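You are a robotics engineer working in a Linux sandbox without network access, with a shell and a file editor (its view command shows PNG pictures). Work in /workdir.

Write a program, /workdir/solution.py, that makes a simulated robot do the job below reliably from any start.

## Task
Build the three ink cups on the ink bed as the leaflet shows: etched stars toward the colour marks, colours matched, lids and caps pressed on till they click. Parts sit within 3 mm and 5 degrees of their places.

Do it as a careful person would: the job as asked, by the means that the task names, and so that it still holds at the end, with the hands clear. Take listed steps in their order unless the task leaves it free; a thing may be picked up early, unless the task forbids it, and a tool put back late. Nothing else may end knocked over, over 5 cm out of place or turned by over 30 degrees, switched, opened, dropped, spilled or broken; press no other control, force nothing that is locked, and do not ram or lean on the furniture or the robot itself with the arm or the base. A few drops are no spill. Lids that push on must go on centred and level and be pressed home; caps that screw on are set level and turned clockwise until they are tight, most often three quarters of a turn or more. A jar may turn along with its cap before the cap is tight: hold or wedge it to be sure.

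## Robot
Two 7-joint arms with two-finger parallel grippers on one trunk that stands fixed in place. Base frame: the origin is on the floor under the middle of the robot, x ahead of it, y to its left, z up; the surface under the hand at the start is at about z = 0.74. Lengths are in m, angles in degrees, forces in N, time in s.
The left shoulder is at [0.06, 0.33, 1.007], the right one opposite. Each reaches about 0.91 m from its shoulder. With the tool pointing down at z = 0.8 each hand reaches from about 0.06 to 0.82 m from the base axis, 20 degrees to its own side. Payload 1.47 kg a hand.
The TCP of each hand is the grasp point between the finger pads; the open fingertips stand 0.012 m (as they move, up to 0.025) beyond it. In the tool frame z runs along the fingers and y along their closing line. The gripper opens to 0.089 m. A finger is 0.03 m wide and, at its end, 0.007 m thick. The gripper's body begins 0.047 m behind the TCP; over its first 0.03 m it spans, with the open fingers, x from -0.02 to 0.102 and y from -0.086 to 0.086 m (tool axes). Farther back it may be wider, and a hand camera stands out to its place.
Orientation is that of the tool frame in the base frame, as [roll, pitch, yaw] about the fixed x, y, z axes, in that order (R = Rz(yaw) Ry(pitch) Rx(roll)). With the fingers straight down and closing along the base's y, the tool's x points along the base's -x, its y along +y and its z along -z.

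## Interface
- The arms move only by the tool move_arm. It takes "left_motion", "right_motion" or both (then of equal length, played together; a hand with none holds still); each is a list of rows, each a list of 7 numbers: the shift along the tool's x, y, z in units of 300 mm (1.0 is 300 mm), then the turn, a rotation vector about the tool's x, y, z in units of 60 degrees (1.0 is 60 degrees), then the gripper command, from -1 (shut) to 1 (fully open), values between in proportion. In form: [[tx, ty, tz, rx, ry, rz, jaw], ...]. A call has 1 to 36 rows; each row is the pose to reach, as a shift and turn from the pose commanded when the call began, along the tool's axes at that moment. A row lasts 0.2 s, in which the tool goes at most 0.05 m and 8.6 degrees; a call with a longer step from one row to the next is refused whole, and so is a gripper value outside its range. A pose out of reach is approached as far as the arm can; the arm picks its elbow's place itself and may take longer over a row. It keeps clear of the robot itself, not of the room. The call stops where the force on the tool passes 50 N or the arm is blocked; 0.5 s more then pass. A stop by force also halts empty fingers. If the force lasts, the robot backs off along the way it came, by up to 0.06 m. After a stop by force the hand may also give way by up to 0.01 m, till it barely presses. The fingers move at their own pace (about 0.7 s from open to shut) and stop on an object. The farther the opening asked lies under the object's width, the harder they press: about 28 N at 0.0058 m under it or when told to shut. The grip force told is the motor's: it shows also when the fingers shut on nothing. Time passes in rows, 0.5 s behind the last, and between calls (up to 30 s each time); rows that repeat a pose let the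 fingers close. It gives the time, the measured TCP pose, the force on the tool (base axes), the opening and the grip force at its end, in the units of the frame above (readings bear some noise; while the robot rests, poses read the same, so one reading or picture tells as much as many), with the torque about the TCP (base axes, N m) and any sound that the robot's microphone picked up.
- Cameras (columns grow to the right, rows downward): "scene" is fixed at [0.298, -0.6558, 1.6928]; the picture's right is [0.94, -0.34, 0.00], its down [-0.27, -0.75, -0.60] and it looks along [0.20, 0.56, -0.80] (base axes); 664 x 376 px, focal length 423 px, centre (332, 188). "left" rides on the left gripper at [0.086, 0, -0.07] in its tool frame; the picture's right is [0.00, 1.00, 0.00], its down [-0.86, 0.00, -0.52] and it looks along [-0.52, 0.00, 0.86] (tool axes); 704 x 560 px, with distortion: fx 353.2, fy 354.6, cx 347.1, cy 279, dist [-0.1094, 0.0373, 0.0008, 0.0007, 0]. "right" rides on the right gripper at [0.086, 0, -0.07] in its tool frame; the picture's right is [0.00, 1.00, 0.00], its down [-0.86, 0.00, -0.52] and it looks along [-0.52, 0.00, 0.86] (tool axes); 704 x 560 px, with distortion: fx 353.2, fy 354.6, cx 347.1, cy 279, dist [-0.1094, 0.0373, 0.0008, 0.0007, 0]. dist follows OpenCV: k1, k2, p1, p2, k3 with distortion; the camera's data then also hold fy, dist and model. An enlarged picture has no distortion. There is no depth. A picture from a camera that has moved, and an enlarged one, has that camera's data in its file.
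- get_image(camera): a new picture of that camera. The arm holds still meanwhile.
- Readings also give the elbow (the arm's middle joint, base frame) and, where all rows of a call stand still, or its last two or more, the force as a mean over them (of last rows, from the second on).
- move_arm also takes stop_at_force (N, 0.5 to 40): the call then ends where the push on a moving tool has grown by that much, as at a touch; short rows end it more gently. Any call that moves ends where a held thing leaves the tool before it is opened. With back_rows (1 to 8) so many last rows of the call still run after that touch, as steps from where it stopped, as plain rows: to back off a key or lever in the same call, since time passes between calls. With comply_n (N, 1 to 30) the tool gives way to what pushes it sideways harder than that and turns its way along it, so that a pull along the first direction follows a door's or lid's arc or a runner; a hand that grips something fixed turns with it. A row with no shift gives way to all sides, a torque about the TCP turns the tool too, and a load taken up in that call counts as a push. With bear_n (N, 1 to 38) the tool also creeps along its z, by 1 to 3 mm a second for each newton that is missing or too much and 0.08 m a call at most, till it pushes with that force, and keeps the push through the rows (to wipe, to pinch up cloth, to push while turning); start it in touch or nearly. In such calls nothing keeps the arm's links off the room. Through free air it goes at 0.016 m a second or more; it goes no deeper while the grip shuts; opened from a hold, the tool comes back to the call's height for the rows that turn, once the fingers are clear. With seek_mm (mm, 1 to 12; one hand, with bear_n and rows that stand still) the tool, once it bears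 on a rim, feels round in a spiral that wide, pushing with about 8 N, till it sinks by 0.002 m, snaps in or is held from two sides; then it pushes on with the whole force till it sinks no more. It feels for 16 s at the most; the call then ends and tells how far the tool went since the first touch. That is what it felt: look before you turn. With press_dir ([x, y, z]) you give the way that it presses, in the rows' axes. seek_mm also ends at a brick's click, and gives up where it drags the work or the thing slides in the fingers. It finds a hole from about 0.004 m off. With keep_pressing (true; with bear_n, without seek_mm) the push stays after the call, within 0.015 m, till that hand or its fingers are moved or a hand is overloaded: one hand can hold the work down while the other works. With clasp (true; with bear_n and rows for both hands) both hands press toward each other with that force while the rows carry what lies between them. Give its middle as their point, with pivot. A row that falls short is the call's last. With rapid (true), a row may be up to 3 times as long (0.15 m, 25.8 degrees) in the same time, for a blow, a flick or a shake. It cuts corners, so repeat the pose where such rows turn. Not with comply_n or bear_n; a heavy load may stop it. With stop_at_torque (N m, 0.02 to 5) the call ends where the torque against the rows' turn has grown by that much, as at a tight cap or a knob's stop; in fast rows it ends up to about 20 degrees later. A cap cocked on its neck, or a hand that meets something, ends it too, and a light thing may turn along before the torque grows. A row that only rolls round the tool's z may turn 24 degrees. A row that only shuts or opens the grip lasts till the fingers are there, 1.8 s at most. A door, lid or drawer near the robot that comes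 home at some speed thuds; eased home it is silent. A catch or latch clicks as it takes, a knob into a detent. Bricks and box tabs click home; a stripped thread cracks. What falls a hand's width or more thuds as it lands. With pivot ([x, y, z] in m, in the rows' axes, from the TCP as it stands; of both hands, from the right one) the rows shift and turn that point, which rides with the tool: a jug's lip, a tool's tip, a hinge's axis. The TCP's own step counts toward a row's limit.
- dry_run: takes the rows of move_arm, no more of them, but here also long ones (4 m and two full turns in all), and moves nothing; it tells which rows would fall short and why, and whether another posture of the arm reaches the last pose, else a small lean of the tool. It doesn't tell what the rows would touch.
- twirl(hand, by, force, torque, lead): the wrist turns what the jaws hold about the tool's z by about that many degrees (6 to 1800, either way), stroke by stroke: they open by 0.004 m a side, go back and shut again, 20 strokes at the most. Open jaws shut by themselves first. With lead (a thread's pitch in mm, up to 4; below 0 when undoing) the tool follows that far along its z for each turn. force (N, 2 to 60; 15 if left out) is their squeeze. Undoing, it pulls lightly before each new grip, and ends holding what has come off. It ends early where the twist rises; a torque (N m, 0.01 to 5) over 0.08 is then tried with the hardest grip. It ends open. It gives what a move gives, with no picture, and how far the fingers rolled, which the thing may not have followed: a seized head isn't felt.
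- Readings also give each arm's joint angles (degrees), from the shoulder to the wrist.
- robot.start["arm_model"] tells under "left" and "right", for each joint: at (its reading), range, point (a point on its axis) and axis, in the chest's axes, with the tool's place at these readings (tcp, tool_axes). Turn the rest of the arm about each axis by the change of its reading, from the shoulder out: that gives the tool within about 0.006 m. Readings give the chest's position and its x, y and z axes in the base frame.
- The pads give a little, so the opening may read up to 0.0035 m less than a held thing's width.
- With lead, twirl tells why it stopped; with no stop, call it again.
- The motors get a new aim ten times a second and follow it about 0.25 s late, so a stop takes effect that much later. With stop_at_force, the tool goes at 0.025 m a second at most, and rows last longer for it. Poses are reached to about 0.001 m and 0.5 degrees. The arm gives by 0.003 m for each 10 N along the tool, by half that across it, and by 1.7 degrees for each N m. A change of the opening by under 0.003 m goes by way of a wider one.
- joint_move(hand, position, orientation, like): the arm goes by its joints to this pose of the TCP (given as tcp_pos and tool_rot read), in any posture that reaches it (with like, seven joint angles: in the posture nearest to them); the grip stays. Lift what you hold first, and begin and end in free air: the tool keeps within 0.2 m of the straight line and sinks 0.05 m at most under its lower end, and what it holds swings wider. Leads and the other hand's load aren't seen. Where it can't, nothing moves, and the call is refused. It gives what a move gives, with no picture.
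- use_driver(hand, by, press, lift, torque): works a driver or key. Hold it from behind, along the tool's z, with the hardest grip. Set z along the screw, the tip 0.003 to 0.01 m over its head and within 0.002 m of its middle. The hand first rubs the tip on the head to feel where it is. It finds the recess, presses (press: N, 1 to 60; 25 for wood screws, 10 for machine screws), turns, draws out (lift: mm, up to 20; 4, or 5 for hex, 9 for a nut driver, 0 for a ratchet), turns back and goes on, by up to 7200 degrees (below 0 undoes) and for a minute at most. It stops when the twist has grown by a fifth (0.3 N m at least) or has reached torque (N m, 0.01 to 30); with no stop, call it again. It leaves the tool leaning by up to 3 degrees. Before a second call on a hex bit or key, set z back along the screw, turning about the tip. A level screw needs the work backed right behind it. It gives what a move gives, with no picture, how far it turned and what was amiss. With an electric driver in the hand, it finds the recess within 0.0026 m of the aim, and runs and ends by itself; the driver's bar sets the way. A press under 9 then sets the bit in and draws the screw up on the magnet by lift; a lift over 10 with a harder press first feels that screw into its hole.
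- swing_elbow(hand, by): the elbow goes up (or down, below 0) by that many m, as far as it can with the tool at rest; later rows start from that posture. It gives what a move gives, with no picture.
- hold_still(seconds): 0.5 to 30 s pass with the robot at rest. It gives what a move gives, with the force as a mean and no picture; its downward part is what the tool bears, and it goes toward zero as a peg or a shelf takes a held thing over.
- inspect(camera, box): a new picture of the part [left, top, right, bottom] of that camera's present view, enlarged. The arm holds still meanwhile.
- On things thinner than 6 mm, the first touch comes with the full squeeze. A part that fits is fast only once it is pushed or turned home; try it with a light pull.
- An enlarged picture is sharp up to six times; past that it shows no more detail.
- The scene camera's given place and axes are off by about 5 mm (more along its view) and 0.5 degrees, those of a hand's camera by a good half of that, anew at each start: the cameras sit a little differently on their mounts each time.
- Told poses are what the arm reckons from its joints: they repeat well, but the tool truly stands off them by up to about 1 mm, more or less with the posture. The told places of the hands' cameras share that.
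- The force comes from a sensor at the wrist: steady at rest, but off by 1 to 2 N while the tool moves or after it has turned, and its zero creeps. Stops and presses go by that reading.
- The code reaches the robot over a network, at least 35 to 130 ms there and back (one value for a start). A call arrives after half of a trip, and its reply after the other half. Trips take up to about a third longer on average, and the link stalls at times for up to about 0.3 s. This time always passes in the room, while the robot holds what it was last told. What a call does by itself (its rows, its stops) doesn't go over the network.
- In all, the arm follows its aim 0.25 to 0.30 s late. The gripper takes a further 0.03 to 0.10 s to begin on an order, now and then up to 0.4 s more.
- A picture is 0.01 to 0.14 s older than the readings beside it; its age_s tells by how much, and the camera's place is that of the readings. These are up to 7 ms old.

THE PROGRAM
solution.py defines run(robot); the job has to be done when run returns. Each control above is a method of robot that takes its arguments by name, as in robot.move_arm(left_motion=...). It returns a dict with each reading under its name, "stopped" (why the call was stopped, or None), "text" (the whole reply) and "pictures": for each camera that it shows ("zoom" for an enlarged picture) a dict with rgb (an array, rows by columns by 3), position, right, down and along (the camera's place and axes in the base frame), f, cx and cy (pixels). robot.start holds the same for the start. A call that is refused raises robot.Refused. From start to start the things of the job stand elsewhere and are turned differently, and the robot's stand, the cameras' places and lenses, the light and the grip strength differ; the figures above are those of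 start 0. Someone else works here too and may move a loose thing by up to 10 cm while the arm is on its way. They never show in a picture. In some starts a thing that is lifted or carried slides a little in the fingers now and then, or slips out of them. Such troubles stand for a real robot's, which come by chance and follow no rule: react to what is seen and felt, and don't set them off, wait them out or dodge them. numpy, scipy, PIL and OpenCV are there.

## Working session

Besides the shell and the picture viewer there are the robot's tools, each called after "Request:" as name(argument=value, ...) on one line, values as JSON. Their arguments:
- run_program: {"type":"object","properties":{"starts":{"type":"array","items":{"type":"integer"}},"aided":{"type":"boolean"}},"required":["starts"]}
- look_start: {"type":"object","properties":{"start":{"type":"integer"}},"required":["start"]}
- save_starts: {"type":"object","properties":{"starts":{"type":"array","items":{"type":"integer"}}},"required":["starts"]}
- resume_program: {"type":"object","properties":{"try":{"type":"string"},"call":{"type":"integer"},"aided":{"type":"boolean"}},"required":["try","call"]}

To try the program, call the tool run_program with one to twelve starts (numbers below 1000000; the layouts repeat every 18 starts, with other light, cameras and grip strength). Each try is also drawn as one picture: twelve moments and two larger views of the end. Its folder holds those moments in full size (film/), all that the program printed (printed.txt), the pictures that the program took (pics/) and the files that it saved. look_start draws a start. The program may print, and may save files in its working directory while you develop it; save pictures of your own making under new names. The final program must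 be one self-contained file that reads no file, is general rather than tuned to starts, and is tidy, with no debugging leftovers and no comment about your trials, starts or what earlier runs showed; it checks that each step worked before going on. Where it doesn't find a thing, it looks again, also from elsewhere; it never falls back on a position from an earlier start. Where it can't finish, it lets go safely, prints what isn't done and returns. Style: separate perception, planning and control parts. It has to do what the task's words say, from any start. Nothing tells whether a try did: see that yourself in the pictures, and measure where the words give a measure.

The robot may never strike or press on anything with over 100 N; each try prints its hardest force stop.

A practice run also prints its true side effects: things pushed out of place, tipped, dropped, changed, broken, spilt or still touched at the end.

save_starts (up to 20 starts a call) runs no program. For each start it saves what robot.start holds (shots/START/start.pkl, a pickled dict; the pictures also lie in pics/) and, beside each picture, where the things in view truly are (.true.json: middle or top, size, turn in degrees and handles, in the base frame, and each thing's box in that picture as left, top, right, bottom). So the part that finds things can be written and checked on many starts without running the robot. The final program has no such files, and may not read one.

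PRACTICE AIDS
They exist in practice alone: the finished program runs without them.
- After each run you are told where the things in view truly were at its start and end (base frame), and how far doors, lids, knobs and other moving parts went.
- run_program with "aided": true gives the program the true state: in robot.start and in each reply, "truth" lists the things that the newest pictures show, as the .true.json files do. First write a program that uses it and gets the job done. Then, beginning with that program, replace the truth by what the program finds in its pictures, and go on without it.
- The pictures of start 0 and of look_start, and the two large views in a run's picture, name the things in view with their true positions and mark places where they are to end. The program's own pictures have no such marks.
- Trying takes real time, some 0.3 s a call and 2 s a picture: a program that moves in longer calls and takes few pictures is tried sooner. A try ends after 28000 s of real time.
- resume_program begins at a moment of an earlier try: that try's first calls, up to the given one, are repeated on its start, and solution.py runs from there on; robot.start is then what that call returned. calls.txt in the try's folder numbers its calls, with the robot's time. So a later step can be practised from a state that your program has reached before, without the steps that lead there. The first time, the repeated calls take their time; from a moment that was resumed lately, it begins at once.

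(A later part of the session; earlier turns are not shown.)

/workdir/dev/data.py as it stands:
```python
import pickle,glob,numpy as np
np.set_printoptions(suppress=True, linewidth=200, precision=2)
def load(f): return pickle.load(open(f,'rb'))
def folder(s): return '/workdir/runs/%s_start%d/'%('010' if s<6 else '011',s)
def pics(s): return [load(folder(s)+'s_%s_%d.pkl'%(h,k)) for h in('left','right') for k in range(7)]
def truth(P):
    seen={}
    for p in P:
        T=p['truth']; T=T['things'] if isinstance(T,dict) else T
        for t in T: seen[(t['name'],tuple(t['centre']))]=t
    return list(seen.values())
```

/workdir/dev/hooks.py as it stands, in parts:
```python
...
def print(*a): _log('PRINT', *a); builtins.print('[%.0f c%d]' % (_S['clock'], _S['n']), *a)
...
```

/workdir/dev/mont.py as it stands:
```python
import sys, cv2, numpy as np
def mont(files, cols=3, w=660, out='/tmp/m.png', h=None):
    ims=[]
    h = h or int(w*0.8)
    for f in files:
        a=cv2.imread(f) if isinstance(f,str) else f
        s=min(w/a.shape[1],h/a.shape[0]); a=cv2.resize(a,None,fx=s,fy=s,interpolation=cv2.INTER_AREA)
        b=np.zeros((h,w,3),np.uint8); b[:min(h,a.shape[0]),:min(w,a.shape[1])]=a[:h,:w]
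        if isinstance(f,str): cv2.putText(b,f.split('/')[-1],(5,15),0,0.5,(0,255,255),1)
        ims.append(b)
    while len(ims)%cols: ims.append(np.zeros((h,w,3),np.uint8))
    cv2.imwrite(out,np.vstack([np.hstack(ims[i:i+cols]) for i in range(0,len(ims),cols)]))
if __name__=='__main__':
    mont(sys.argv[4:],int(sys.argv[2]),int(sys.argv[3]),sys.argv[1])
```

```bash
cd /workdir; cat dev/hooks.py; cat dev/build.sh; cat dev/sub.py; cat dev/e3.py; ls dev runs
```

```text
# ---- practice hooks ----
import pickle, time, traceback, builtins
np.set_printoptions(suppress=True, linewidth=220, precision=1)
_LOG = open('log.txt', 'w', buffering=1); _S = {'clock': 0.0, 'n': 0, 'pic': 0, 't0': time.time(), 'truth': None}
def _log(*a): builtins.print('%6.1f %4.0fs c%d' % (_S['clock'], time.time() - _S['t0'], _S['n']), *a, file=_LOG)
def print(*a): _log('PRINT', *a); builtins.print('[%.0f c%d]' % (_S['clock'], _S['n']), *a)
class _Robot:
    def __init__(s, r): s.r = r; s.start = r.start; s.Refused = r.Refused
    def __getattr__(s, name):
        f = getattr(s.r, name)
        def call(**k):
            rep = f(**k); _S['n'] += 1; _S['rep'] = rep; _S['clock'] = rep.get('clock', _S['clock']); return rep
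        return call
def _wrap(cls, name, before=None, after=None):
    f = getattr(cls, name) if cls else globals()[name]
    def g(*a, **k):
        c = before(*a, **k) if before else None
        r = f(*a, **k)
        if after: after(r, c, *a, **k)
        return r
    if cls: setattr(cls, name, g)
    else: globals()[name] = g
_send = Arm.send
_NAME={'plate':'etched plate','frame':'cup frame','ring':'doctor ring','barrel':'cup barrel','core':'magnet core','lid':'cup lid','cap':'filler cap','bed':'ink bed'}
def _send2(arm, path, **o):
    t = _S['clock']; had = arm.load
    try: return _send(arm, path, **o)
    finally:
        rep = _S['rep']; h = arm.hand
        extra = [l[:230] for l in rep['text'].split('\n') if not l.startswith(('left_', 'right_', 'chest', 'clock', 'truth')) and 'as much as was asked' not in l and 'joints allow' not in l]
        tr = ''
        if rep.get('truth') is not None:
          try:
            for tt in arm.held():
                oo = [x for x in rep['truth'] if x['name'] == _NAME[tt.shape.name] and np.linalg.norm(1000 * np.array(x['centre']) - tt.middle) < 25]
                if oo: tr = 'err %s tilt %s' % ((tt.middle - 1000 * np.array(oo[0]['centre'])) @ turned(arm.stance[3] * UP), oo[0].get('tilt'))
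            if had and not arm.load: tr = str([(x['centre'], x.get('tilt')) for x in rep['truth'] if x['name'] == _NAME[had.shape.name]])
          except Exception as ee: tr = 'hookerr %r' % ee
        if had and not arm.load: tr = 'SLIP %s %s' % (had.shape.name, tr)
        _log('   ', h[0], len(path), {k: v for k, v in o.items() if k != 'press_dir'} or '', arm.stance, 'dev', (arm.told - path[-1])[:3], 'w%.1f' % arm.width, 'F', np.array(rep[h + '_contact_force']), 'q', np.round(rep[h + '_joint angles']).astype(int), 'e%.0f' % (1000 * rep[h + '_elbow'][2]), 'dt%.1f' % (_S['clock'] - t), 'STOP' if rep['stopped'] else '', extra or '', tr)
Arm.send = _send2
def _pic(r, c, arm):
    _S['pic'] += 1; B = _S['builder']; w = B.world
    d = dict(r, hand=arm.hand, width=arm.width, eye=dict(arm.eye.__dict__), load=arm.load and (arm.load.shape.name, arm.load.pose), truth=_S['rep'].get('truth'), call=_S['n'],
             things=w and [(t.shape.name, t.pose, t.colour, t.built, t.lost) for t in w.things], table=w and (w.table.z, w.table.outline))
    d['rgb'] = cv2.imencode('.png', r['rgb'])[1]
    pickle.dump(d, open('p%03d.pkl' % _S['pic'], 'wb')); _log('    picture', _S['pic'])
_wrap(Arm, 'picture', after=_pic)
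def _tw(p): return twist_of(p)
_wrap(Builder, 'do', before=lambda b, st: _log('STEP', st))
_wrap(Builder, 'take', before=lambda b, c: _log('  take', c.thing, c.thing.pose[:3, 3], c.hand, 'cost %.1f' % c.cost, 'pick', b.arms[c.hand].reach.stance(c.pick), 'put', b.arms[c.hand].reach.stance(c.put), 'REST' if c.rest is not None else ''))
_wrap(Builder, 'insert', before=lambda b, arm, st, put: (_log('  insert', put), _S['clock'])[1], after=lambda r, c, b, arm, st, put: _log('  INSERTED', st.shape.name, r, 'off', arm.stance - put, 'lean %.0f' % put[4], _S.pop('felt', ''), 'dt %.1f' % (_S['clock'] - c)))
_wrap(Builder, 'survey', after=lambda r, c, b: [_log('bed', _tw(b.world.bed.pose), b.world.marks, [(str(t), t.pose[:2, 3].round().tolist(), round(float(t.score), 2)) for t in b.world.things])] + [_log(a.hand, 'mount', _tw(a.eye.mount @ inverse(a.eye.told_mount)), 'shift', a.eye.shift, 'offset', a.eye.offset) for a in b.arms.values()])
_wrap(None, 'fit_held', before=lambda t, s, *a: t.pose, after=lambda r, c, t, s, *a: _log('  held', t, r, '%.2f' % t.score, _tw(inverse(s.tool @ pose_of((0, 0, 15))) @ t.pose @ inverse(c) @ s.tool @ pose_of((0, 0, 15)))))
def _sg(r, c, w, t, *a, **k):
    if 'share' not in k or r and r.score < CLEAR + 0.05: _log('  seen' if 'share' not in k else '  review', t, t.pose[:3, 3], r and '%.2f' % r.score, r and _tw(inverse(t.pose) @ r.pose)[5].round(1), r and (r.pose - t.pose)[:2, 3])
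_wrap(World, 'sighting', after=_sg)
_wrap(None, 'take_stock', after=lambda r, c, wanted, *a: _log('  stock', {k.name: v for k, v in wanted.items()}, [(str(t), t.pose[:2, 3].round().tolist(), round(float(t.score), 2)) for t in r if len(r) < 8]))
_wrap(World, 'seat_shown', after=lambda r, c, w, st, *a: _log('  seat', _tw(inverse(w.seat_of(st)) @ r)))
_wrap(Arm, 'unwind', before=lambda arm: list(arm.joints), after=lambda r, c, arm: _log('  UNWIND', c, arm.joints, arm.told, _S['rep']['text'][-200:]))
_wrap(Step, 'is_felt_home', after=lambda r, c, st, t, h: _S.update(felt=(round(float(t), 1), round(float(h), 1))))
_wrap(Step, 'is_done_by', after=lambda r, c, st, part, seat, lee: gap(part.pose, seat) < 20 and _log('  SITS', part, r, _tw(inverse(seat) @ part.pose), 'score %.2f' % part.score, lee))
_wrap(Builder, '__init__', before=lambda b, r: _S.update(builder=b))
_run = run
def run(robot):
    try: _run(_Robot(robot))
    except Exception: _log(traceback.format_exc()); raise
    _log('END')
#!/bin/bash
cd /workdir; cat src/[a-y]_*.py > solution.py
for f in "$@"; do cat dev/$f.py >> solution.py; done
python3 -c "import ast;ast.parse(open('solution.py').read())" && python3 -m pyflakes solution.py 2>/dev/null | head; wc -l solution.py
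A='/workdir/src/a_models.py'; B='/workdir/src/b_perception.py'; C='/workdir/src/c_planning.py'; D='/workdir/src/d_control.py'; H='/workdir/dev/hooks.py'
def sub(f,a,b):
    s=open(f).read(); assert s.count(a)==1,(f,a,s.count(a)); open(f,'w').write(s.replace(a,b))

# ---- experiment: undersides and tumbles ----
def _exp(b):
    rng = np.random.default_rng(int(abs(b.arms['left'].told[0] * 977)))
    b.survey(); w = b.world
    for rnd in range(2):
      for shape in (LID, CAP, BARREL, RING, CORE, PLATE):
        try:
            best = None
            for t in [t for t in w.things if t.shape is shape and not t.lost]:
                s = Site(b.planner, t, t.pose, taking=True)
                for c, hand, i in ranked({h: s.grip_costs + s.bounds[h] for h in s.bounds})[:4]:
                    cost, pose = s.stand(hand, i); cost += s.grip_costs[i]
                    if pose is not None and (best is None or cost < best.cost): best = Carry(cost, t, hand, s.grips[i], pose, pose)
            if best is None: continue
            arm = b.take(best); side = 1 if arm.hand == 'left' else -1; other = b.arms['right' if side > 0 else 'left']
            b.travel(arm, np.array([520, side * 120, 980, -side * 90, 20, 0.]))
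            if rnd == 0:
                arm.move([np.array([520, side * 90, 1000, -side * 90, 100, 0.])])
                other.opening = FULL_OPENING
                other.move([viewpoint(np.array([520, side * 70, 1000.]), side * 90, 85, 190)])
                _log('SHOW', shape.name, arm.held()[0].pose.tolist()); other.look()
                other.move([other.reach.parking])
            spots = [p for p in b.planner.free_spots(replace(best.thing, shape=LID)) if -100 < side * p[1, 3] < 250 and 400 < p[0, 3] < 640]
            p = spots[rng.integers(len(spots))][:3, 3]
            arm.move([np.array([p[0], p[1], 1000, -side * 90, 100, 0.])])
            arm.move([np.array([p[0], p[1], 900, -side * 90, rng.uniform(85, 125), 0.])])
            arm.release(FULL_OPENING)
            arm.move([np.array([p[0], p[1], 1000, -side * 90, 90, 0.]), np.array([p[0], p[1], 1000, -side * 45, 20, 0.])])
            _log('DROPPED', shape.name, best.thing.colour, p)
            for turn in (0, 80, -80): b.view(p, 250, turn, 10)
        except Trouble as e:
            _log('TROUBLE', e)
            if b.working and b.working.load: b.working.release(FULL_OPENING)
Builder.build = _exp
dev:
arm0.py
base.py
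base2.py
base3.py
bias.py
build.sh
cal.pkl
cal0.npy
calbed.py
chk.py
data.py
e1.py
e2.py
e3.py
e4.py
exp.py
eyes0.pkl
eyes0b.pkl
fit0.py
fitm.py
g3.py
hb.py
hooks.py
hv.py
ins.sh
lg.sh
lib.py
mont.py
prof.py
prof2.py
rel.py
rel2.py
rel3.py
show.py
st.py
sub.py
t1.py
t10.py
t11.py
t12.py
t13.py
t14.py
t15.py
t16.py
t17.py
t18.py
t19.py
t2.py
t20.py
t21.py
t22.py
t23.py
t24.py
t25.py
t26.py
t3.py
t4.py
t5.py
t6.py
t7.py
t8.py
t9.py
tools.py
tr.py
v.py
world0.pkl
world1.pkl
world10.pkl
world11.pkl
world12.pkl
world13.pkl
world14.pkl
world15.pkl
world16.pkl
world17.pkl
world2.pkl
world3.pkl
world4.pkl
world5.pkl
world6.pkl
world7.pkl
world8.pkl
world9.pkl

runs:
002_start1
003_start0
004_start0
005_start0
006_start0
007_start0
008_start10
009_start0
010_start0
010_start1
010_start2
010_start3
010_start4
010_start5
011_start10
011_start11
011_start12
011_start13
011_start14
011_start15
011_start16
011_start17
011_start6
011_start7
011_start8
011_start9
012_start0
013_start4
014_start4
014_start6
015_start0
015_start1
015_start2
015_start3
015_start5
015_start6
016_start6
017_start6
018_start4
018_start8
019_start8
020_start8
021_start0
021_start1
021_start10
021_start12
021_start2
021_start3
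021_start5
021_start7
022_start11
022_start12
022_start13
022_start14
022_start3
022_start5
022_start7
022_start9
023_start0
023_start4
023_start6
023_start8
024_start12
024_start14
024_start27
024_start40
024_start5
024_start9
```

```bash
cd /workdir; cat dev/lg.sh dev/e4.py dev/t14.py | head -80; grep -n "fell short" -B6 -A3 runs/024_start5/log.txt | cut -c1-330 | head -50
```

```text
#!/bin/bash
# lg.sh rundir from to : log lines between call numbers, short
awk -v a=$2 -v b=$3 '{c=substr($3,2)+0; if (c>=a && c<=b) print}' /workdir/runs/$1/log.txt | sed -E 's/^ *([0-9.]+) +[0-9]+s /\1 /; s/ +/ /g; s/q \[[^]]*\] //; s/; the commanded pose is now the measured one//' | cut -c1-${4:-330}

# ---- experiment: touches ----
def _exp(b):
    b.survey(); w = b.world
    for arm, side in zip(b.arms.values(), (1, -1)):
        for y, az, lean in ((88, 0, 0), (0, 0, 0), (0, 60, 0), (0, 0, 30)):
            try:
                place = carried(w.bed.pose, (0, side * y, 0))
                st = arm.reach.stance(pinch(place, 0, -side * az, lean))
                b.travel(arm, shifted(st, 25 * UP), 0.0)
                arm.feel(shifted(st, -6 * UP), 3.0); a = arm.told; fa = _S['rep'][arm.hand + '_contact_force']
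                arm.bear(3)
                _log('TOUCH', dict(hand=arm.hand, felt=a.tolist(), fa=fa, told=arm.told.tolist(), f=_S['rep'][arm.hand + '_contact_force'], q=arm.joints, want=(st - arm.error(st)).tolist(), w=arm.width))
            except Trouble as e: _log('TROUBLE', e)
Builder.build = _exp
Builder.undone = lambda b: []
from lib import *
np.set_printoptions(suppress=True,precision=2,linewidth=200)
def world_of(things,d):
    w=World.__new__(World); w.things=things; w.bed=things[0]; w.table=Table(*d['table']); return w
if __name__=='__main__':
  for f in sorted(glob.glob(rundir(sys.argv[1])+'/p*.pkl'))[20:int(sys.argv[2])]:
    s,load,things,d=P(sys.argv[1],int(f[-7:-4])); w=world_of(things,d); T=s.tool
    if gap(T,w.bed.pose)>250: continue
    t0=time.time(); w.anchor(s,[load] if load else []); tr=Trace(s,w.bed,things[1:]+([load] if load else []))
    print(f[-7:-4],d['hand'][0],load and load.shape.name,stance_of(T,0)[3:].round(),'%.2f %.2f'%(len(tr.edges)/len(BED.edges),tr.match(w.bed.pose,0.4)[3].mean()),stance_of(s.tool,0)-stance_of(T,0),'%.2f'%(time.time()-t0))
61- 109.5  147s c55     l 12  [637.5 -90.6 802.9 -60.2  -0.2   0. ] dev [ 0.3  0.8 -1.2] w0.0 F [-0.2  0.  -0.2] q [-134  -69  151   39   28   76  -32] e1067 dt3.0   
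62- 112.3  151s c56     l 12 {'stop_at_force': 3.0} [645.6 -97.1 780.4 -59.7   0.2   0.2] dev [-3.7  3.1  7.3] w0.0 F [0.4 0.  0.3] q [-139  -80  153   21   27   81  -28] e1012 dt2.8  ['left hand out of reach, approached as far as the arm can: row 10 (row 10: joint 3 at its end (1 is at the shoulder); short by 0.004 m and 0.0 de
63- 114.5  153s c57     l 8 {'bear_n': 3} [645.6 -97.1 779.7 -59.8   0.2   0.2] dev [-3.7  3.1  6.6] w0.0 F [0.5 0.6 2.9] q [-139  -80  153   22   27   80  -29] e1014 dt2.2   
64- 114.5  153s c57 TOUCH {'hand': 'left', 'felt': [646.3, -97.4, 781.2, -59.69930186688148, 0.20000121846596963, 0.19999878152661388], 'fa': [0.4, 0.0, 0.3], 'told': [646.3, -97.4, 780.5, -59.79930186688147, 0.20000121846596963, 0.19999878152661388], 'f': [0.5, 0.6, 2.9], 'q': [-138.9, -79.5, 152.9, 22.2, 26.8, 80.3, -28.6], 'w
65- 116.0  154s c58     l 4  [632.9 -87.  862.7 -59.8   0.1   0.2] dev [ 0.3  0.6 -2. ] w0.0 F [ 0.1 -0.2  0.4] q [-143  -80  143    5   36   95  -26] e1015 dt1.5   
66- 118.0  157s c59     l 16  [635.  -88.3 861.3 -54.    2.9   0. ] dev [-10.4  11.8  53. ] w0.0 F [0.  0.2 0. ] q [-147  -84  144   -4   37   96  -18] e993 dt2.0  ['left hand out of reach, approached as far as the arm can: row 3 (row 3: joint 4 at its end (1 is at the shoulder); short by 0.0 m and 5.0 degrees)'] 
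67: 118.0  157s c59 TROUBLE the hand fell short of its goal
68- 120.2  160s c60     l 21  [ 614.7  -49.2 1000.5  -54.1    2.8   -0.1] dev [ 264.6 -478.     0.5] w0.0 F [0.2 0.  0.5] q [-149  -71  142   -3   40  109  -20] e1062 dt2.2  ['left hand out of reach, approached as far as the arm can: row 7 (row 7: joint 4 at its end (1 is at the shoulder); short by 0.034 m and 0.0 degrees)'] 
69: 120.2  160s c60 TROUBLE the hand fell short of its goal
70- 121.8  161s c61     l 16  [ 613.5  -48.3 1001.4  -54.1    2.7   -0.1] dev [ 263.4 -477.1    1.4] w0.0 F [0.1 0.1 0.2] q [-149  -71  142   -4   40  109  -20] e1062 dt1.6  ['left hand out of reach, approached as far as the arm can: row 1 (row 1: joint 4 at its end (1 is at the shoulder); short by 0.038 m and 0.0 degrees)'] 
71: 121.8  161s c61 TROUBLE the hand fell short of its goal
72- 122.7  162s c62     l 16  [ 613.6  -46.3 1001.9  -54.     2.2   -0.3] dev [ 263.5 -475.1    1.9] w0.0 F [0.4 0.3 0. ] q [-149  -71  142   -3   40  110  -20] e1065 dt0.9  ['left hand out of reach, approached as far as the arm can: row 1 (row 1: joint 4 at its end (1 is at the shoulder); short by 0.037 m and 0.0 degrees)'] 
73: 122.7  162s c62 TROUBLE the hand fell short of its goal
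74- 123.5  164s c63     l 16  [ 613.4  -44.9 1001.6  -54.1    2.2   -0.3] dev [ 263.3 -473.7    1.6] w0.0 F [0.1 0.  0.3] q [-149  -71  142   -4   40  110  -20] e1063 dt0.8  ['left hand out of reach, approached as far as the arm can: row 1 (row 1: joint 4 at its end (1 is at the shoulder); short by 0.037 m and 0.0 degrees)'] 
75: 123.5  164s c63 TROUBLE the hand fell short of its goal
76- 124.3  165s c64     l 16  [ 613.2  -43.7 1002.7  -54.1    2.2   -0.3] dev [ 263.1 -472.5    2.7] w0.0 F [0.3 0.2 0.1] q [-149  -71  142   -4   40  110  -20] e1063 dt0.8  ['left hand out of reach, approached as far as the arm can: row 1 (row 1: joint 4 at its end (1 is at the shoulder); short by 0.037 m and 0.0 degrees)'] 
77: 124.3  165s c64 PRINT A hand was not parked: the hand fell short of its goal.
78- 124.3  165s c64 PRINT All three ink cups are built.
79- 124.3  165s c64 END
```

```bash
cd /workdir; cat dev/arm0.py | head -80; python3 -c "
import pickle,glob
f=glob.glob('shots/*/start.pkl')[0]; s=pickle.load(open(f,'rb')); print(f); 
import pprint; pprint.pprint(s['arm_model'],width=200,compact=True)"
```

```text
import numpy as np, cv2, pickle, time
from scipy.spatial.transform import Rotation
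np.set_printoptions(suppress=True, linewidth=200, precision=2)
FLIP = np.diag([1., -1., -1.])
def attitude(az, tilt=0., roll=0.):
    return Rotation.from_euler('ZXY', [az, roll, -tilt], degrees=True).as_matrix() @ FLIP
CAM = np.array([86, 0, -70.]); ALONG = np.array([-0.517, 0, 0.856])
def ext(w): return 25.0 - 55 + np.sqrt(55**2 - ((w - 18) / 2) ** 2)
def stretch(side, q):
    z = attitude(*q[3:])[:, 2]; d = np.array([60, 330 * side, 1007]) - (np.array(q[:3]) - 247 * z)
    h = d @ z; return np.hypot(np.linalg.norm(d - h * z) - 76, h)
class Arm:
    def __init__(s, robot, hand):
        s.r, s.h = robot, hand
        s.side = 1 if hand == 'left' else -1
        p = np.array(robot.start[hand + '_tcp_pos']) * 1000
        az = np.degrees(np.arctan2(p[1] - 330 * s.side, p[0] - 60)) + s.side * robot.start[hand + '_joint angles'][6]
        s.cmd = np.array([0, 0, 0, az, 0, 0]); s.jaw = 1.0
        s.read(robot.start); s.cmd = s.pose.copy(); s.truth = robot.start.get('truth')
    def read(s, rep):
        s.rep = rep
        s.p = np.array(rep[s.h + '_tcp_pos']) * 1000; s.R = Rotation.from_euler('xyz', rep[s.h + '_tool_rot'], degrees=True).as_matrix()
        a, r, t = Rotation.from_matrix(s.R @ FLIP).as_euler('ZXY', degrees=True)
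        a += 360 * round((s.cmd[3] - a) / 360)
        s.pose = np.r_[s.p, a, -t, r]
        s.F = np.array(rep[s.h + '_contact_force']); s.w = rep[s.h + '_grip_width'] * 1000
    def go(s, *goals, w=None, step=45, turn=8, still=0, free=True, **kw):
        if w is not None: s.jaw = float(np.clip(w / 44.4 - 1, -1, 1))
        path = []; a = s.cmd
        for g in goals:
            g = np.r_[g, a[len(g):]]
            n = int(max(1, np.ceil(np.linalg.norm((g - a)[:3]) / step), np.ceil(np.linalg.norm((g - a)[3:]) / turn)))
            path += [a + (g - a) * k / n for k in range(1, n + 1)]; a = g
        path += [a] * still
        while path:
            part, path = path[:36], path[36:]; R = attitude(*s.cmd[3:]); a = s.cmd
            rows = [list(R.T @ (q[:3] - a[:3]) / 300) + list(Rotation.from_matrix(R.T @ attitude(*q[3:])).as_rotvec(degrees=True) / 60) + [s.jaw] for q in part]
            s.cmd = part[-1]
            if 'press_dir' in kw: kw['press_dir'] = list(R.T @ np.array([0, 0, -1.]))
            t0 = s.rep['clock']; rep = s.r.move_arm(**{s.h + '_motion': rows}, **kw)
            s.read(rep); s.dev = s.pose - s.cmd; s.dt = rep['clock'] - t0
            if rep['stopped']:
                d = (s.cmd - a)[:3]; k = (s.p - a[:3]) @ d / max(d @ d, 1e-9); s.cmd = a + (s.cmd - a) * k; break
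            elif np.linalg.norm(s.p - s.cmd[:3]) > 6 or 'bear_n' in kw: s.cmd = s.pose.copy()
            elif free: s.cmd = s.cmd + s.dev * [.5, .5, .5, .3, .3, .3]
        return rep
    def up(s, dz, **kw): return s.go(s.cmd + [0, 0, dz, 0, 0, 0], **kw)
    def grip(s, w): return s.go(s.cmd, w=w, free=False)
    def aim(s, P, az, tilt, dist, roll=0):
        R = attitude(az, tilt, roll)
        return np.r_[np.array(P) - R @ (CAM + dist * ALONG), az, tilt, roll]
    def shot(s, name, box=None, cam=None):
        cam = cam or s.h
        rep = s.r.get_image(camera=cam) if box is None else s.r.inspect(camera=cam, box=box)
        pic = rep['pictures'][cam if box is None else 'zoom']; s.truth = rep.get('truth')
        pic['rep'] = {k: v for k, v in s.rep.items() if k not in ('pictures', 'truth')}; pic['hand'] = s.h; pic['box'] = box; pic['truth'] = s.truth; pic['keys'] = list(rep)
        pickle.dump(pic, open(name + '.pkl', 'wb')); return pic
    def thing(s, name, near):
        T = s.truth['things'] if isinstance(s.truth, dict) else s.truth
        return min((t for t in T if t['name'] == name), key=lambda t: np.linalg.norm(np.array(t['centre'][:2]) * 1000 - near[:2]))
    def say(s, tag=''):
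        extra = [l[:300] for l in s.rep['text'].split('\n') if not l.startswith(('left_', 'right_', 'chest', 'clock')) and 'joints allow' not in l and not l.startswith('stopped in row')]
        print(tag, s.h[0], np.round(s.pose, 1), 'dev', np.round(s.dev[:3], 1), 'F', s.F, 'w %.1f' % s.w, 'dt %.1f' % s.dt, 'STOP' if s.rep['stopped'] else '', extra or '', [k for k in s.rep if not k.startswith(('left', 'right', 'chest', 'clock', 'text', 'stopped', 'truth', 'pictures'))] or '')
def grasp(c, base, tip, w, az, tilt):
    R = attitude(az, tilt); s = np.sin(np.radians(tilt)); rise = min(2.5, 15 * s); k = 15 - rise / max(s, 1e-6) if s > 0 else 0
    return np.r_[np.array([c[0], c[1], base + tip + rise]) - R @ [-k, 0, ext(w)], az, tilt, 0]
shots/3/start.pkl
{'left': {'at': [35.89, -27.5, -16.93, 129.19, -7.9, 77.4, -157.55],
          'axis': [[0.0, 0.0, -1.0], [0.5862, 0.8102, 0.0], [0.3741, -0.2707, -0.887], [0.3515, 0.9265, -0.1345], [-0.9015, 0.3737, 0.2182], [0.3829, 0.9238, -0.0002], [0.0002, 0.0002, 1.0]],
          'point': [[0.06, 0.33, 0.0], [0.06, 0.33, 0.0], [-0.0496, 0.4093, 0.2599], [-0.0046, 0.3956, 0.2831], [0.3238, 0.271, 0.2833], [0.3238, 0.271, 0.2833], [0.394, 0.2419, 0.1863]],
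          'range': [[-175.0, 175.0], [-116.0, 118.0], [-175.0, 175.0], [-3.0, 181.0], [-175.0, 175.0], [-95.0, 178.0], [-175.0, 175.0]],
          'slides': [False, False, False, False, False, False, False],
          'tcp': [0.3939, 0.2419, 0.0365],
          'tool_axes': [[-1.0, 0.001, 0.0002], [0.001, 1.0, -0.0002], [-0.0002, -0.0002, -1.0]]},
 'right': {'at': [47.72, -19.24, -11.02, 118.8, -3.65, 80.18, -142.09],
           'axis': [[0.0, 0.0, 1.0], [-0.7398, 0.6728, 0.0], [-0.2217, -0.2438, 0.9441], [-0.6048, 0.7939, 0.063], [0.7771, 0.6056, -0.1714], [-0.6146, 0.7888, 0.0003], [-0.0008, -0.0003, -1.0]],
           'point': [[0.06, -0.33, 0.0], [0.06, -0.33, 0.0], [-0.005, -0.4014, 0.2766], [0.0352, -0.3722, 0.2936], [0.3149, -0.1605, 0.3111], [0.3149, -0.1605, 0.3111], [0.3747, -0.1139, 0.214]],
           'range': [[-175.0, 175.0], [-116.0, 118.0], [-175.0, 175.0], [-3.0, 181.0], [-175.0, 175.0], [-95.0, 178.0], [-175.0, 175.0]],
           'slides': [False, False, False, False, False, False, False],
           'tcp': [0.3746, -0.1139, 0.0642],
           'tool_axes': [[-1.0, -0.0003, 0.0008], [-0.0003, 1.0, -0.0003], [-0.0008, -0.0003, -1.0]]}}
```

```bash
cd /workdir; dev/lg.sh 024_start5 1 56 260 | grep -v picture | grep -v TOUCH | cut -c1-10,11-200 | head -0; grep " [lr] [0-9]* " runs/024_start5/log.txt | sed -E 's/^ *([0-9.]+) +[0-9]+s /\1 /; s/ +/ /g; s/dev \[[^]]*\]//; s/F \[[^]]*\]//' | cut -c1-150 | head -42
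```

```text
5.4 c1 l 24 [350.4 429.3 999.7 0.1 10. 0. ]  w88.8  q [ 13 -48 -27 149 -20 67 -1] e1237 dt5.4 
10.8 c2 r 24 [ 349.9 -429.2 1000.1 0.2 10. -0.1]  w88.8  q [-14 -43 -6 150 -1 63 -19] e1258 dt5.4 
12.5 c3 l 5 [382.8 419.6 956. 0. 30.7 0. ]  w88.8  q [ 7 -55 -32 168 -29 34 1] e1212 dt1.7 
15.9 c5 l 9 [383.2 130.5 955.8 0. 31.2 -0.1]  w88.8  q [ 22 -34 16 159 -19 30 52] e1278 dt3.4 
18.6 c7 l 6 [562.8 129.9 955.6 0.1 31.2 0. ]  w88.8  q [ 9 -1 15 131 -30 24 48] e1301 dt2.7 
20.5 c9 l 6 [742.5 130.1 955.2 0.1 31.1 0. ]  w88.8  q [ 8 30 13 90 -28 33 37] e1235 dt1.9 
23.0 c11 l 9 [743.4 419.9 955.9 0.1 31.2 0. ]  w88.8  q [-26 26 20 99 -8 26 -4] e1249 dt2.5 
24.9 c13 l 6 [562.6 419.9 956.3 0.1 30.9 0. ]  w88.8  q [-37 -8 27 138 26 20 -31] e1304 dt1.9 
27.1 c15 l 7 [ 350.8 429.2 1000.6 0. 9.9 0.1]  w88.8  q [-40 -44 15 149 16 66 -34] e1254 dt2.2 
28.9 c16 r 5 [ 383.4 -419.9 955.5 -0.3 30.8 0.2]  w88.8  q [-11 -49 -10 169 4 30 -22] e1237 dt1.8 
31.4 c18 r 9 [ 382.2 -130.2 955.3 -0.1 30.9 -0.2]  w88.8  q [ 1 -41 40 159 13 30 30] e1253 dt2.5 
33.5 c20 r 6 [ 563. -129.3 955.7 -0. 30.9 -0.2]  w88.8  q [-41 -1 64 130 -27 24 46] e1300 dt2.1 
35.6 c22 r 6 [ 743.5 -130.6 956.3 0. 31. -0.1]  w88.8  q [-17 39 48 87 -56 44 50] e1212 dt2.1 
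38.3 c24 r 9 [ 743.1 -420. 955.2 0.1 31.1 0. ]  w88.8  q [-54 39 56 96 -46 35 19] e1218 dt2.7 
40.3 c26 r 6 [ 562.5 -419.6 955.5 0. 31. -0.1]  w88.8  q [-118 23 106 138 -39 22 16] e1282 dt2.0 
42.4 c28 r 7 [ 350.4 -429.3 999.7 -0.2 10.2 -0.1]  w88.8  q [-148 58 141 148 -34 74 12] e1198 dt2.1 
48.2 c29 l 14 [656.5 -36. 896. 59.7 7.8 0.1]  w88.8  q [-128 -66 128 40 38 86 81] e1099 dt5.8 
51.3 c31 l 12 [665.4 -56.9 895.6 -20.1 7.9 0.2]  w88.8  q [-127 -57 138 54 34 71 0] e1133 dt3.1 
54.6 c33 l 13 [ 647.3 -51.9 896.2 -100.3 15.2 0.1]  w88.8  q [-136 -51 152 59 38 73 -86] e1154 dt3.3 
58.3 c35 l 15 [ 349.5 427.9 1000. 0.1 10.1 -0.1]  w88.8  q [-152 56 143 148 -32 73 10] e1206 dt3.7 
60.0 c36 r 5 [ 413.5 -550.7 955.2 0.1 30.8 0.2]  w88.8  q [-149 59 113 148 -56 44 1] e1174 dt1.7 
63.1 c38 r 8 [ 682.8 -550.8 956.3 -0.1 30.9 0.1]  w88.8  q [-81 48 74 101 -55 41 10] e1192 dt3.1 
66.2 c40 r 12 [ 657. -166.3 895.9 -60. 8.3 -0.1]  w88.8  q [-20 44 55 84 -45 72 102] e1196 dt3.1 
70.1 c42 r 12 [ 665.9 -143.5 896. 20.1 8.2 -0.1]  w88.8  q [-30 52 69 88 -54 68 26] e1171 dt3.9 
73.4 c44 r 13 [ 647.4 -149.4 896. 99.9 15.5 0. ]  w88.8  q [-38 67 84 84 -54 78 -57] e1115 dt3.3 
77.1 c46 r 15 [ 350.8 -429.4 999.6 0.3 10. 0.1]  w88.8  q [-136 67 136 146 -44 83 21] e1156 dt3.7 
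91.5 c47 l 23 [648.9 -12. 803.6 0.2 0. 0.1]  w0.0  q [-133 -57 151 63 26 66 18] e1128 dt14.4 
94.3 c48 l 11 {'stop_at_force': 3.0} [649.2 -12.3 779.4 0.1 -0. 0.1]  w0.0  q [-133 -59 151 64 28 64 18] e1118 dt2.8 STOP 
96.5 c49 l 8 {'bear_n': 3} [649.3 -12.4 779.4 0.1 -0. 0.1]  w0.0  q [-133 -59 151 64 28 64 18] e1117 dt2.2 
97.9 c50 l 4 [649.1 -11.5 862.5 0.1 0.1 0.1]  w0.0  q [-132 -54 147 60 27 73 18] e1143 dt1.4 
99.9 c51 l 7 [637. -91.4 803.5 -0. -0.1 0.1]  w0.0  q [-133 -70 148 39 31 77 27] e1067 dt2.0 
102.8 c52 l 12 {'stop_at_force': 3.0} [644.4 -96.5 780.5 0. 0. 0. ]  w0.0  q [-138 -79 149 24 31 80 30] e1019 dt2.9 ['left hand out of reach, approach
105.0 c53 l 8 {'bear_n': 3} [643.9 -97.7 779.4 -0.1 -0. -0.1]  w0.0  q [-138 -80 149 23 31 81 30] e1016 dt2.2 
106.5 c54 l 4 [631.3 -87.7 861.9 -0.1 -0.1 -0.1]  w0.0  q [-131 -65 142 39 34 82 26] e1091 dt1.5 
109.5 c55 l 12 [637.5 -90.6 802.9 -60.2 -0.2 0. ]  w0.0  q [-134 -69 151 39 28 76 -32] e1067 dt3.0 
112.3 c56 l 12 {'stop_at_force': 3.0} [645.6 -97.1 780.4 -59.7 0.2 0.2]  w0.0  q [-139 -80 153 21 27 81 -28] e1012 dt2.8 ['left hand out of reach, app
114.5 c57 l 8 {'bear_n': 3} [645.6 -97.1 779.7 -59.8 0.2 0.2]  w0.0  q [-139 -80 153 22 27 80 -29] e1014 dt2.2 
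116.0 c58 l 4 [632.9 -87. 862.7 -59.8 0.1 0.2]  w0.0  q [-143 -80 143 5 36 95 -26] e1015 dt1.5 
118.0 c59 l 16 [635. -88.3 861.3 -54. 2.9 0. ]  w0.0  q [-147 -84 144 -4 37 96 -18] e993 dt2.0 ['left hand out of reach, approached as far as the arm 
120.2 c60 l 21 [ 614.7 -49.2 1000.5 -54.1 2.8 -0.1]  w0.0  q [-149 -71 142 -3 40 109 -20] e1062 dt2.2 ['left hand out of reach, approached as far as t
121.8 c61 l 16 [ 613.5 -48.3 1001.4 -54.1 2.7 -0.1]  w0.0  q [-149 -71 142 -4 40 109 -20] e1062 dt1.6 ['left hand out of reach, approached as far as t
122.7 c62 l 16 [ 613.6 -46.3 1001.9 -54. 2.2 -0.3]  w0.0  q [-149 -71 142 -3 40 110 -20] e1065 dt0.9 ['left hand out of reach, approached as far as th
```

```bash
cd /workdir; cp -r src /tmp/src_024; grep -n "shows(" src/*.py | cut -c1-170; cat dev/lib.py | head -50; cat dev/t18.py; cat dev/t23.py
```

```text
src/b_perception.py:104:    def shows(self, points, others=()):
src/b_perception.py:165:        if sight.shows(points).any():
src/b_perception.py:167:            seen = sight.shows(points[facing], hiding)
src/b_perception.py:283:        seen = sight.shows(points)
src/b_perception.py:480:        sights = [sight for sight in self.soft if sight.shows(place + level[::25]).mean() > 0.3]
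import sys,glob; sys.path.insert(0,'/workdir/dev')
for _f in sorted(glob.glob('/workdir/src/[a-y]_*.py')): exec(compile(open(_f).read(),_f,'exec'),globals())
from data import *
from mont import mont
import time
def eye_of(p):
    h=p['hand']; r=p['rep']; T=pose_of(np.array(r[h+'_tcp_pos'])*1000,Rotation.from_euler('xyz',r[h+'_tool_rot'],degrees=True).as_matrix())
    return Eye(inverse(T)@camera_pose(p))
def sights_of(P,eyes=None):
    eyes={} if eyes is None else eyes
    for h in {p['hand'] for p in P}-set(eyes):
        Q=[p for p in P if p['hand']==h]; eyes[h]=eye_of(Q[0]); eyes[h].adjust(Q)
    return [Sight(p,eyes[p['hand']],p['rep'][p['hand']+'_grip_width']*1000) for p in P],eyes
def draw(s,things,scale=1,others=(),mask=True,crop=None):
    im=cv2.resize(np.clip(s.image,0,255).astype(np.uint8)[:,:,::-1],None,fx=scale,fy=scale,interpolation=cv2.INTER_CUBIC)
    if mask: cv2.drawContours(im,cv2.findContours(cv2.resize(s.clear,None,fx=scale,fy=scale,interpolation=0),cv2.RETR_LIST,cv2.CHAIN_APPROX_SIMPLE)[0],-1,(255,0,255),1)
    U=[]
    for t in things:
        tr=Trace(s,t,others)
        if not len(tr.edges): continue
        u=(tr.lay(t.pose)[1]+0.5)*scale-0.5; w=tr.match(t.pose,0.4)[3]; U.append(u)
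        for a,b in zip(u,w): cv2.circle(im,tuple(int(x*16) for x in a),14,(0,255,0) if b>0.3 else (0,0,255),-1,cv2.LINE_AA,4)
        if crop is None: cv2.putText(im,'%s %.2f'%(t,t.score),tuple(int(x) for x in u.min(0)),0,0.45,(0,255,255),1)
    if crop is not None and U:
        U=np.vstack(U); a=np.maximum(U.min(0)-crop,0).astype(int); b=(U.max(0)+crop).astype(int); im=im[a[1]:b[1],a[0]:b[0]].copy()
        cv2.putText(im,'%.2f'%things[0].score,(2,14),0,0.5,(0,255,255),1)
    return im

import pickle
SH={s.name:s for s in (BED,PLATE,FRAME,LEAFLET,RING,BARREL,CORE,LID,CAP)}
def rundir(r):
    return r if '/' in str(r) else sorted(glob.glob('/workdir/runs/%s*'%r))[0]
def P(run,n):
    """sight, load thing, world things, raw of a logged picture"""
    d=pickle.load(open('%s/p%03d.pkl'%(rundir(run),n),'rb')); d['rgb']=cv2.imdecode(d['rgb'],1)
    e=Eye(d['eye']['told_mount']); e.__dict__.update(d['eye'])
    s=Sight(d,e,d['width'])
    things=[Thing(SH[t[0]],t[1],t[2],1.0,t[3],t[4]) for t in d['things'] or []]
    load=d['load'] and Thing(SH[d['load'][0]],s.tool@d['load'][1])
    return s,load,things,d
from lib import *
np.set_printoptions(suppress=True,precision=2,linewidth=200)
def raw(run,n):
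    d=pickle.load(open('%s/p%03d.pkl'%(rundir(run),n),'rb')); d['rgb']=cv2.imdecode(d['rgb'],1); return d
def survey(run):
    D=[]
    for n in range(1,40):
        d=raw(run,n)
        if d['things']: break
        D.append(d)
    eyes={}
    for h in ('left','right'):
        Q=[d for d in D if d['hand']==h]; eyes[h]=Eye(Q[0]['eye']['told_mount']); eyes[h].adjust(Q[:6])
    S=[Sight(d,eyes[d['hand']],FULL_OPENING) for d in D]
    return D,S,eyes
if __name__=='__main__':
    D,S,eyes=survey(sys.argv[1])
    for h,e in eyes.items(): print(h,twist_of(e.mount@inverse(e.told_mount)))
    bed=find_bed(S[:12]); print(twist_of(bed.pose),bed.score)
    calibrate(bed,S); print(twist_of(bed.pose))
    for h,e in eyes.items(): print(h,twist_of(e.mount@inverse(e.told_mount)),e.shift,e.offset)
    for k,s in enumerate(S):
        tr=traces_of(bed,[s])
        if tr:
            b=Thing(BED,bed.pose); refine(b,tr,pose_of(bed.pose[:3,3]),(3,3,3,.001,.001,1)); 
            print(k+1,D[k]['hand'],stance_of(s.tool,0).round(),len(tr[0].edges),'%.2f'%tr[0].match(bed.pose,0.4)[3].mean(),'%.2f'%b.score,twist_of(b.pose)-twist_of(bed.pose))
    ims=[]
    for h,e in eyes.items():
        Q=[d for d in D if d['hand']==h][:6]
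        st=Sight(dict(Q[0], rgb=np.median([p['rgb'] for p in Q],0)),e); f=Thing(FINGERTIPS,st.tool@pose_of(-e.shift*0)); ims.append(draw(st,[f],2.5,crop=40))
    mont(ims,1,1400,'/tmp/m.png')
from t14 import *
import re
from multiprocessing import Pool
NAME={'plate':'etched plate','frame':'cup frame','ring':'doctor ring','barrel':'cup barrel','core':'magnet core','lid':'cup lid','cap':'filler cap'}
def cases(run):
    L=open(rundir(run)+'/log.txt').read().split('\n'); out=[]
    for i,l in enumerate(L):
        m=re.search(r'DROPPED (\w+) (\w+) \[(.*)\]',l)
        if m: out.append((run,m.group(1),None if m.group(2)=='None' else m.group(2),np.array(m.group(3).split(),float),[int(x.split()[-1]) for x in L[i:] if 'picture' in x][:3]))
    return [c for c in out if len(c[4])==3]
def one(c):
    run,name,col,p,ns=c; Q=[P(run,n) for n in ns]; S=[q[0] for q in Q]; w=world_of(Q[0][2],Q[0][3])
    T={tuple(np.round(1000*np.array(t['centre'])).astype(int).tolist()):t.get('tilt') for q in Q for t in q[3]['truth'] if t['name']==NAME[name]}
    T={k:v for k,v in T.items() if not any(np.linalg.norm(t.middle-k)<6 for t in w.things)}
    t0=time.time(); h=Hunt(Thing(SH[name],upright(*p),col),S,w.table,w.things); places=p+grid(120,120); out=''
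    best=None
    for askew in (False,):
        f=h.best(places,askew)
        if f is not None:
            k=min(T,key=lambda k:np.linalg.norm(f.middle-k),default=None)
            out+=' | %s %.2f m%.0f tilt %.0f/%s err %s'%('AS' if askew else 'T',f.score,h.verdict(f.pose)[0],slant_of(f.pose),k and T[k],k and (f.middle-k).round())
            best=f
            if f.score>0.55: break
        else: out+=' | none'
    pickle.dump(best and best.pose,open('/tmp/hunt_%s_%d.pkl'%(run,ns[0]),'wb'))
    return '%s %d %s%s  %s %.0fs'%(run[4:],ns[0],name,out,[(np.linalg.norm((k-p)[:2]).round(),v) for k,v in T.items()] if best is None or best.score<0.55 else '',time.time()-t0)
if __name__=='__main__':
    cs=[c for r in (0,4,6,8) for c in cases('023_start%d'%r) if len(sys.argv)<2 or c[1] in sys.argv[1:]]
    for s in Pool(2).imap(one,cs): print(s.replace('np.float64','').replace('  ',' '),flush=True)
```

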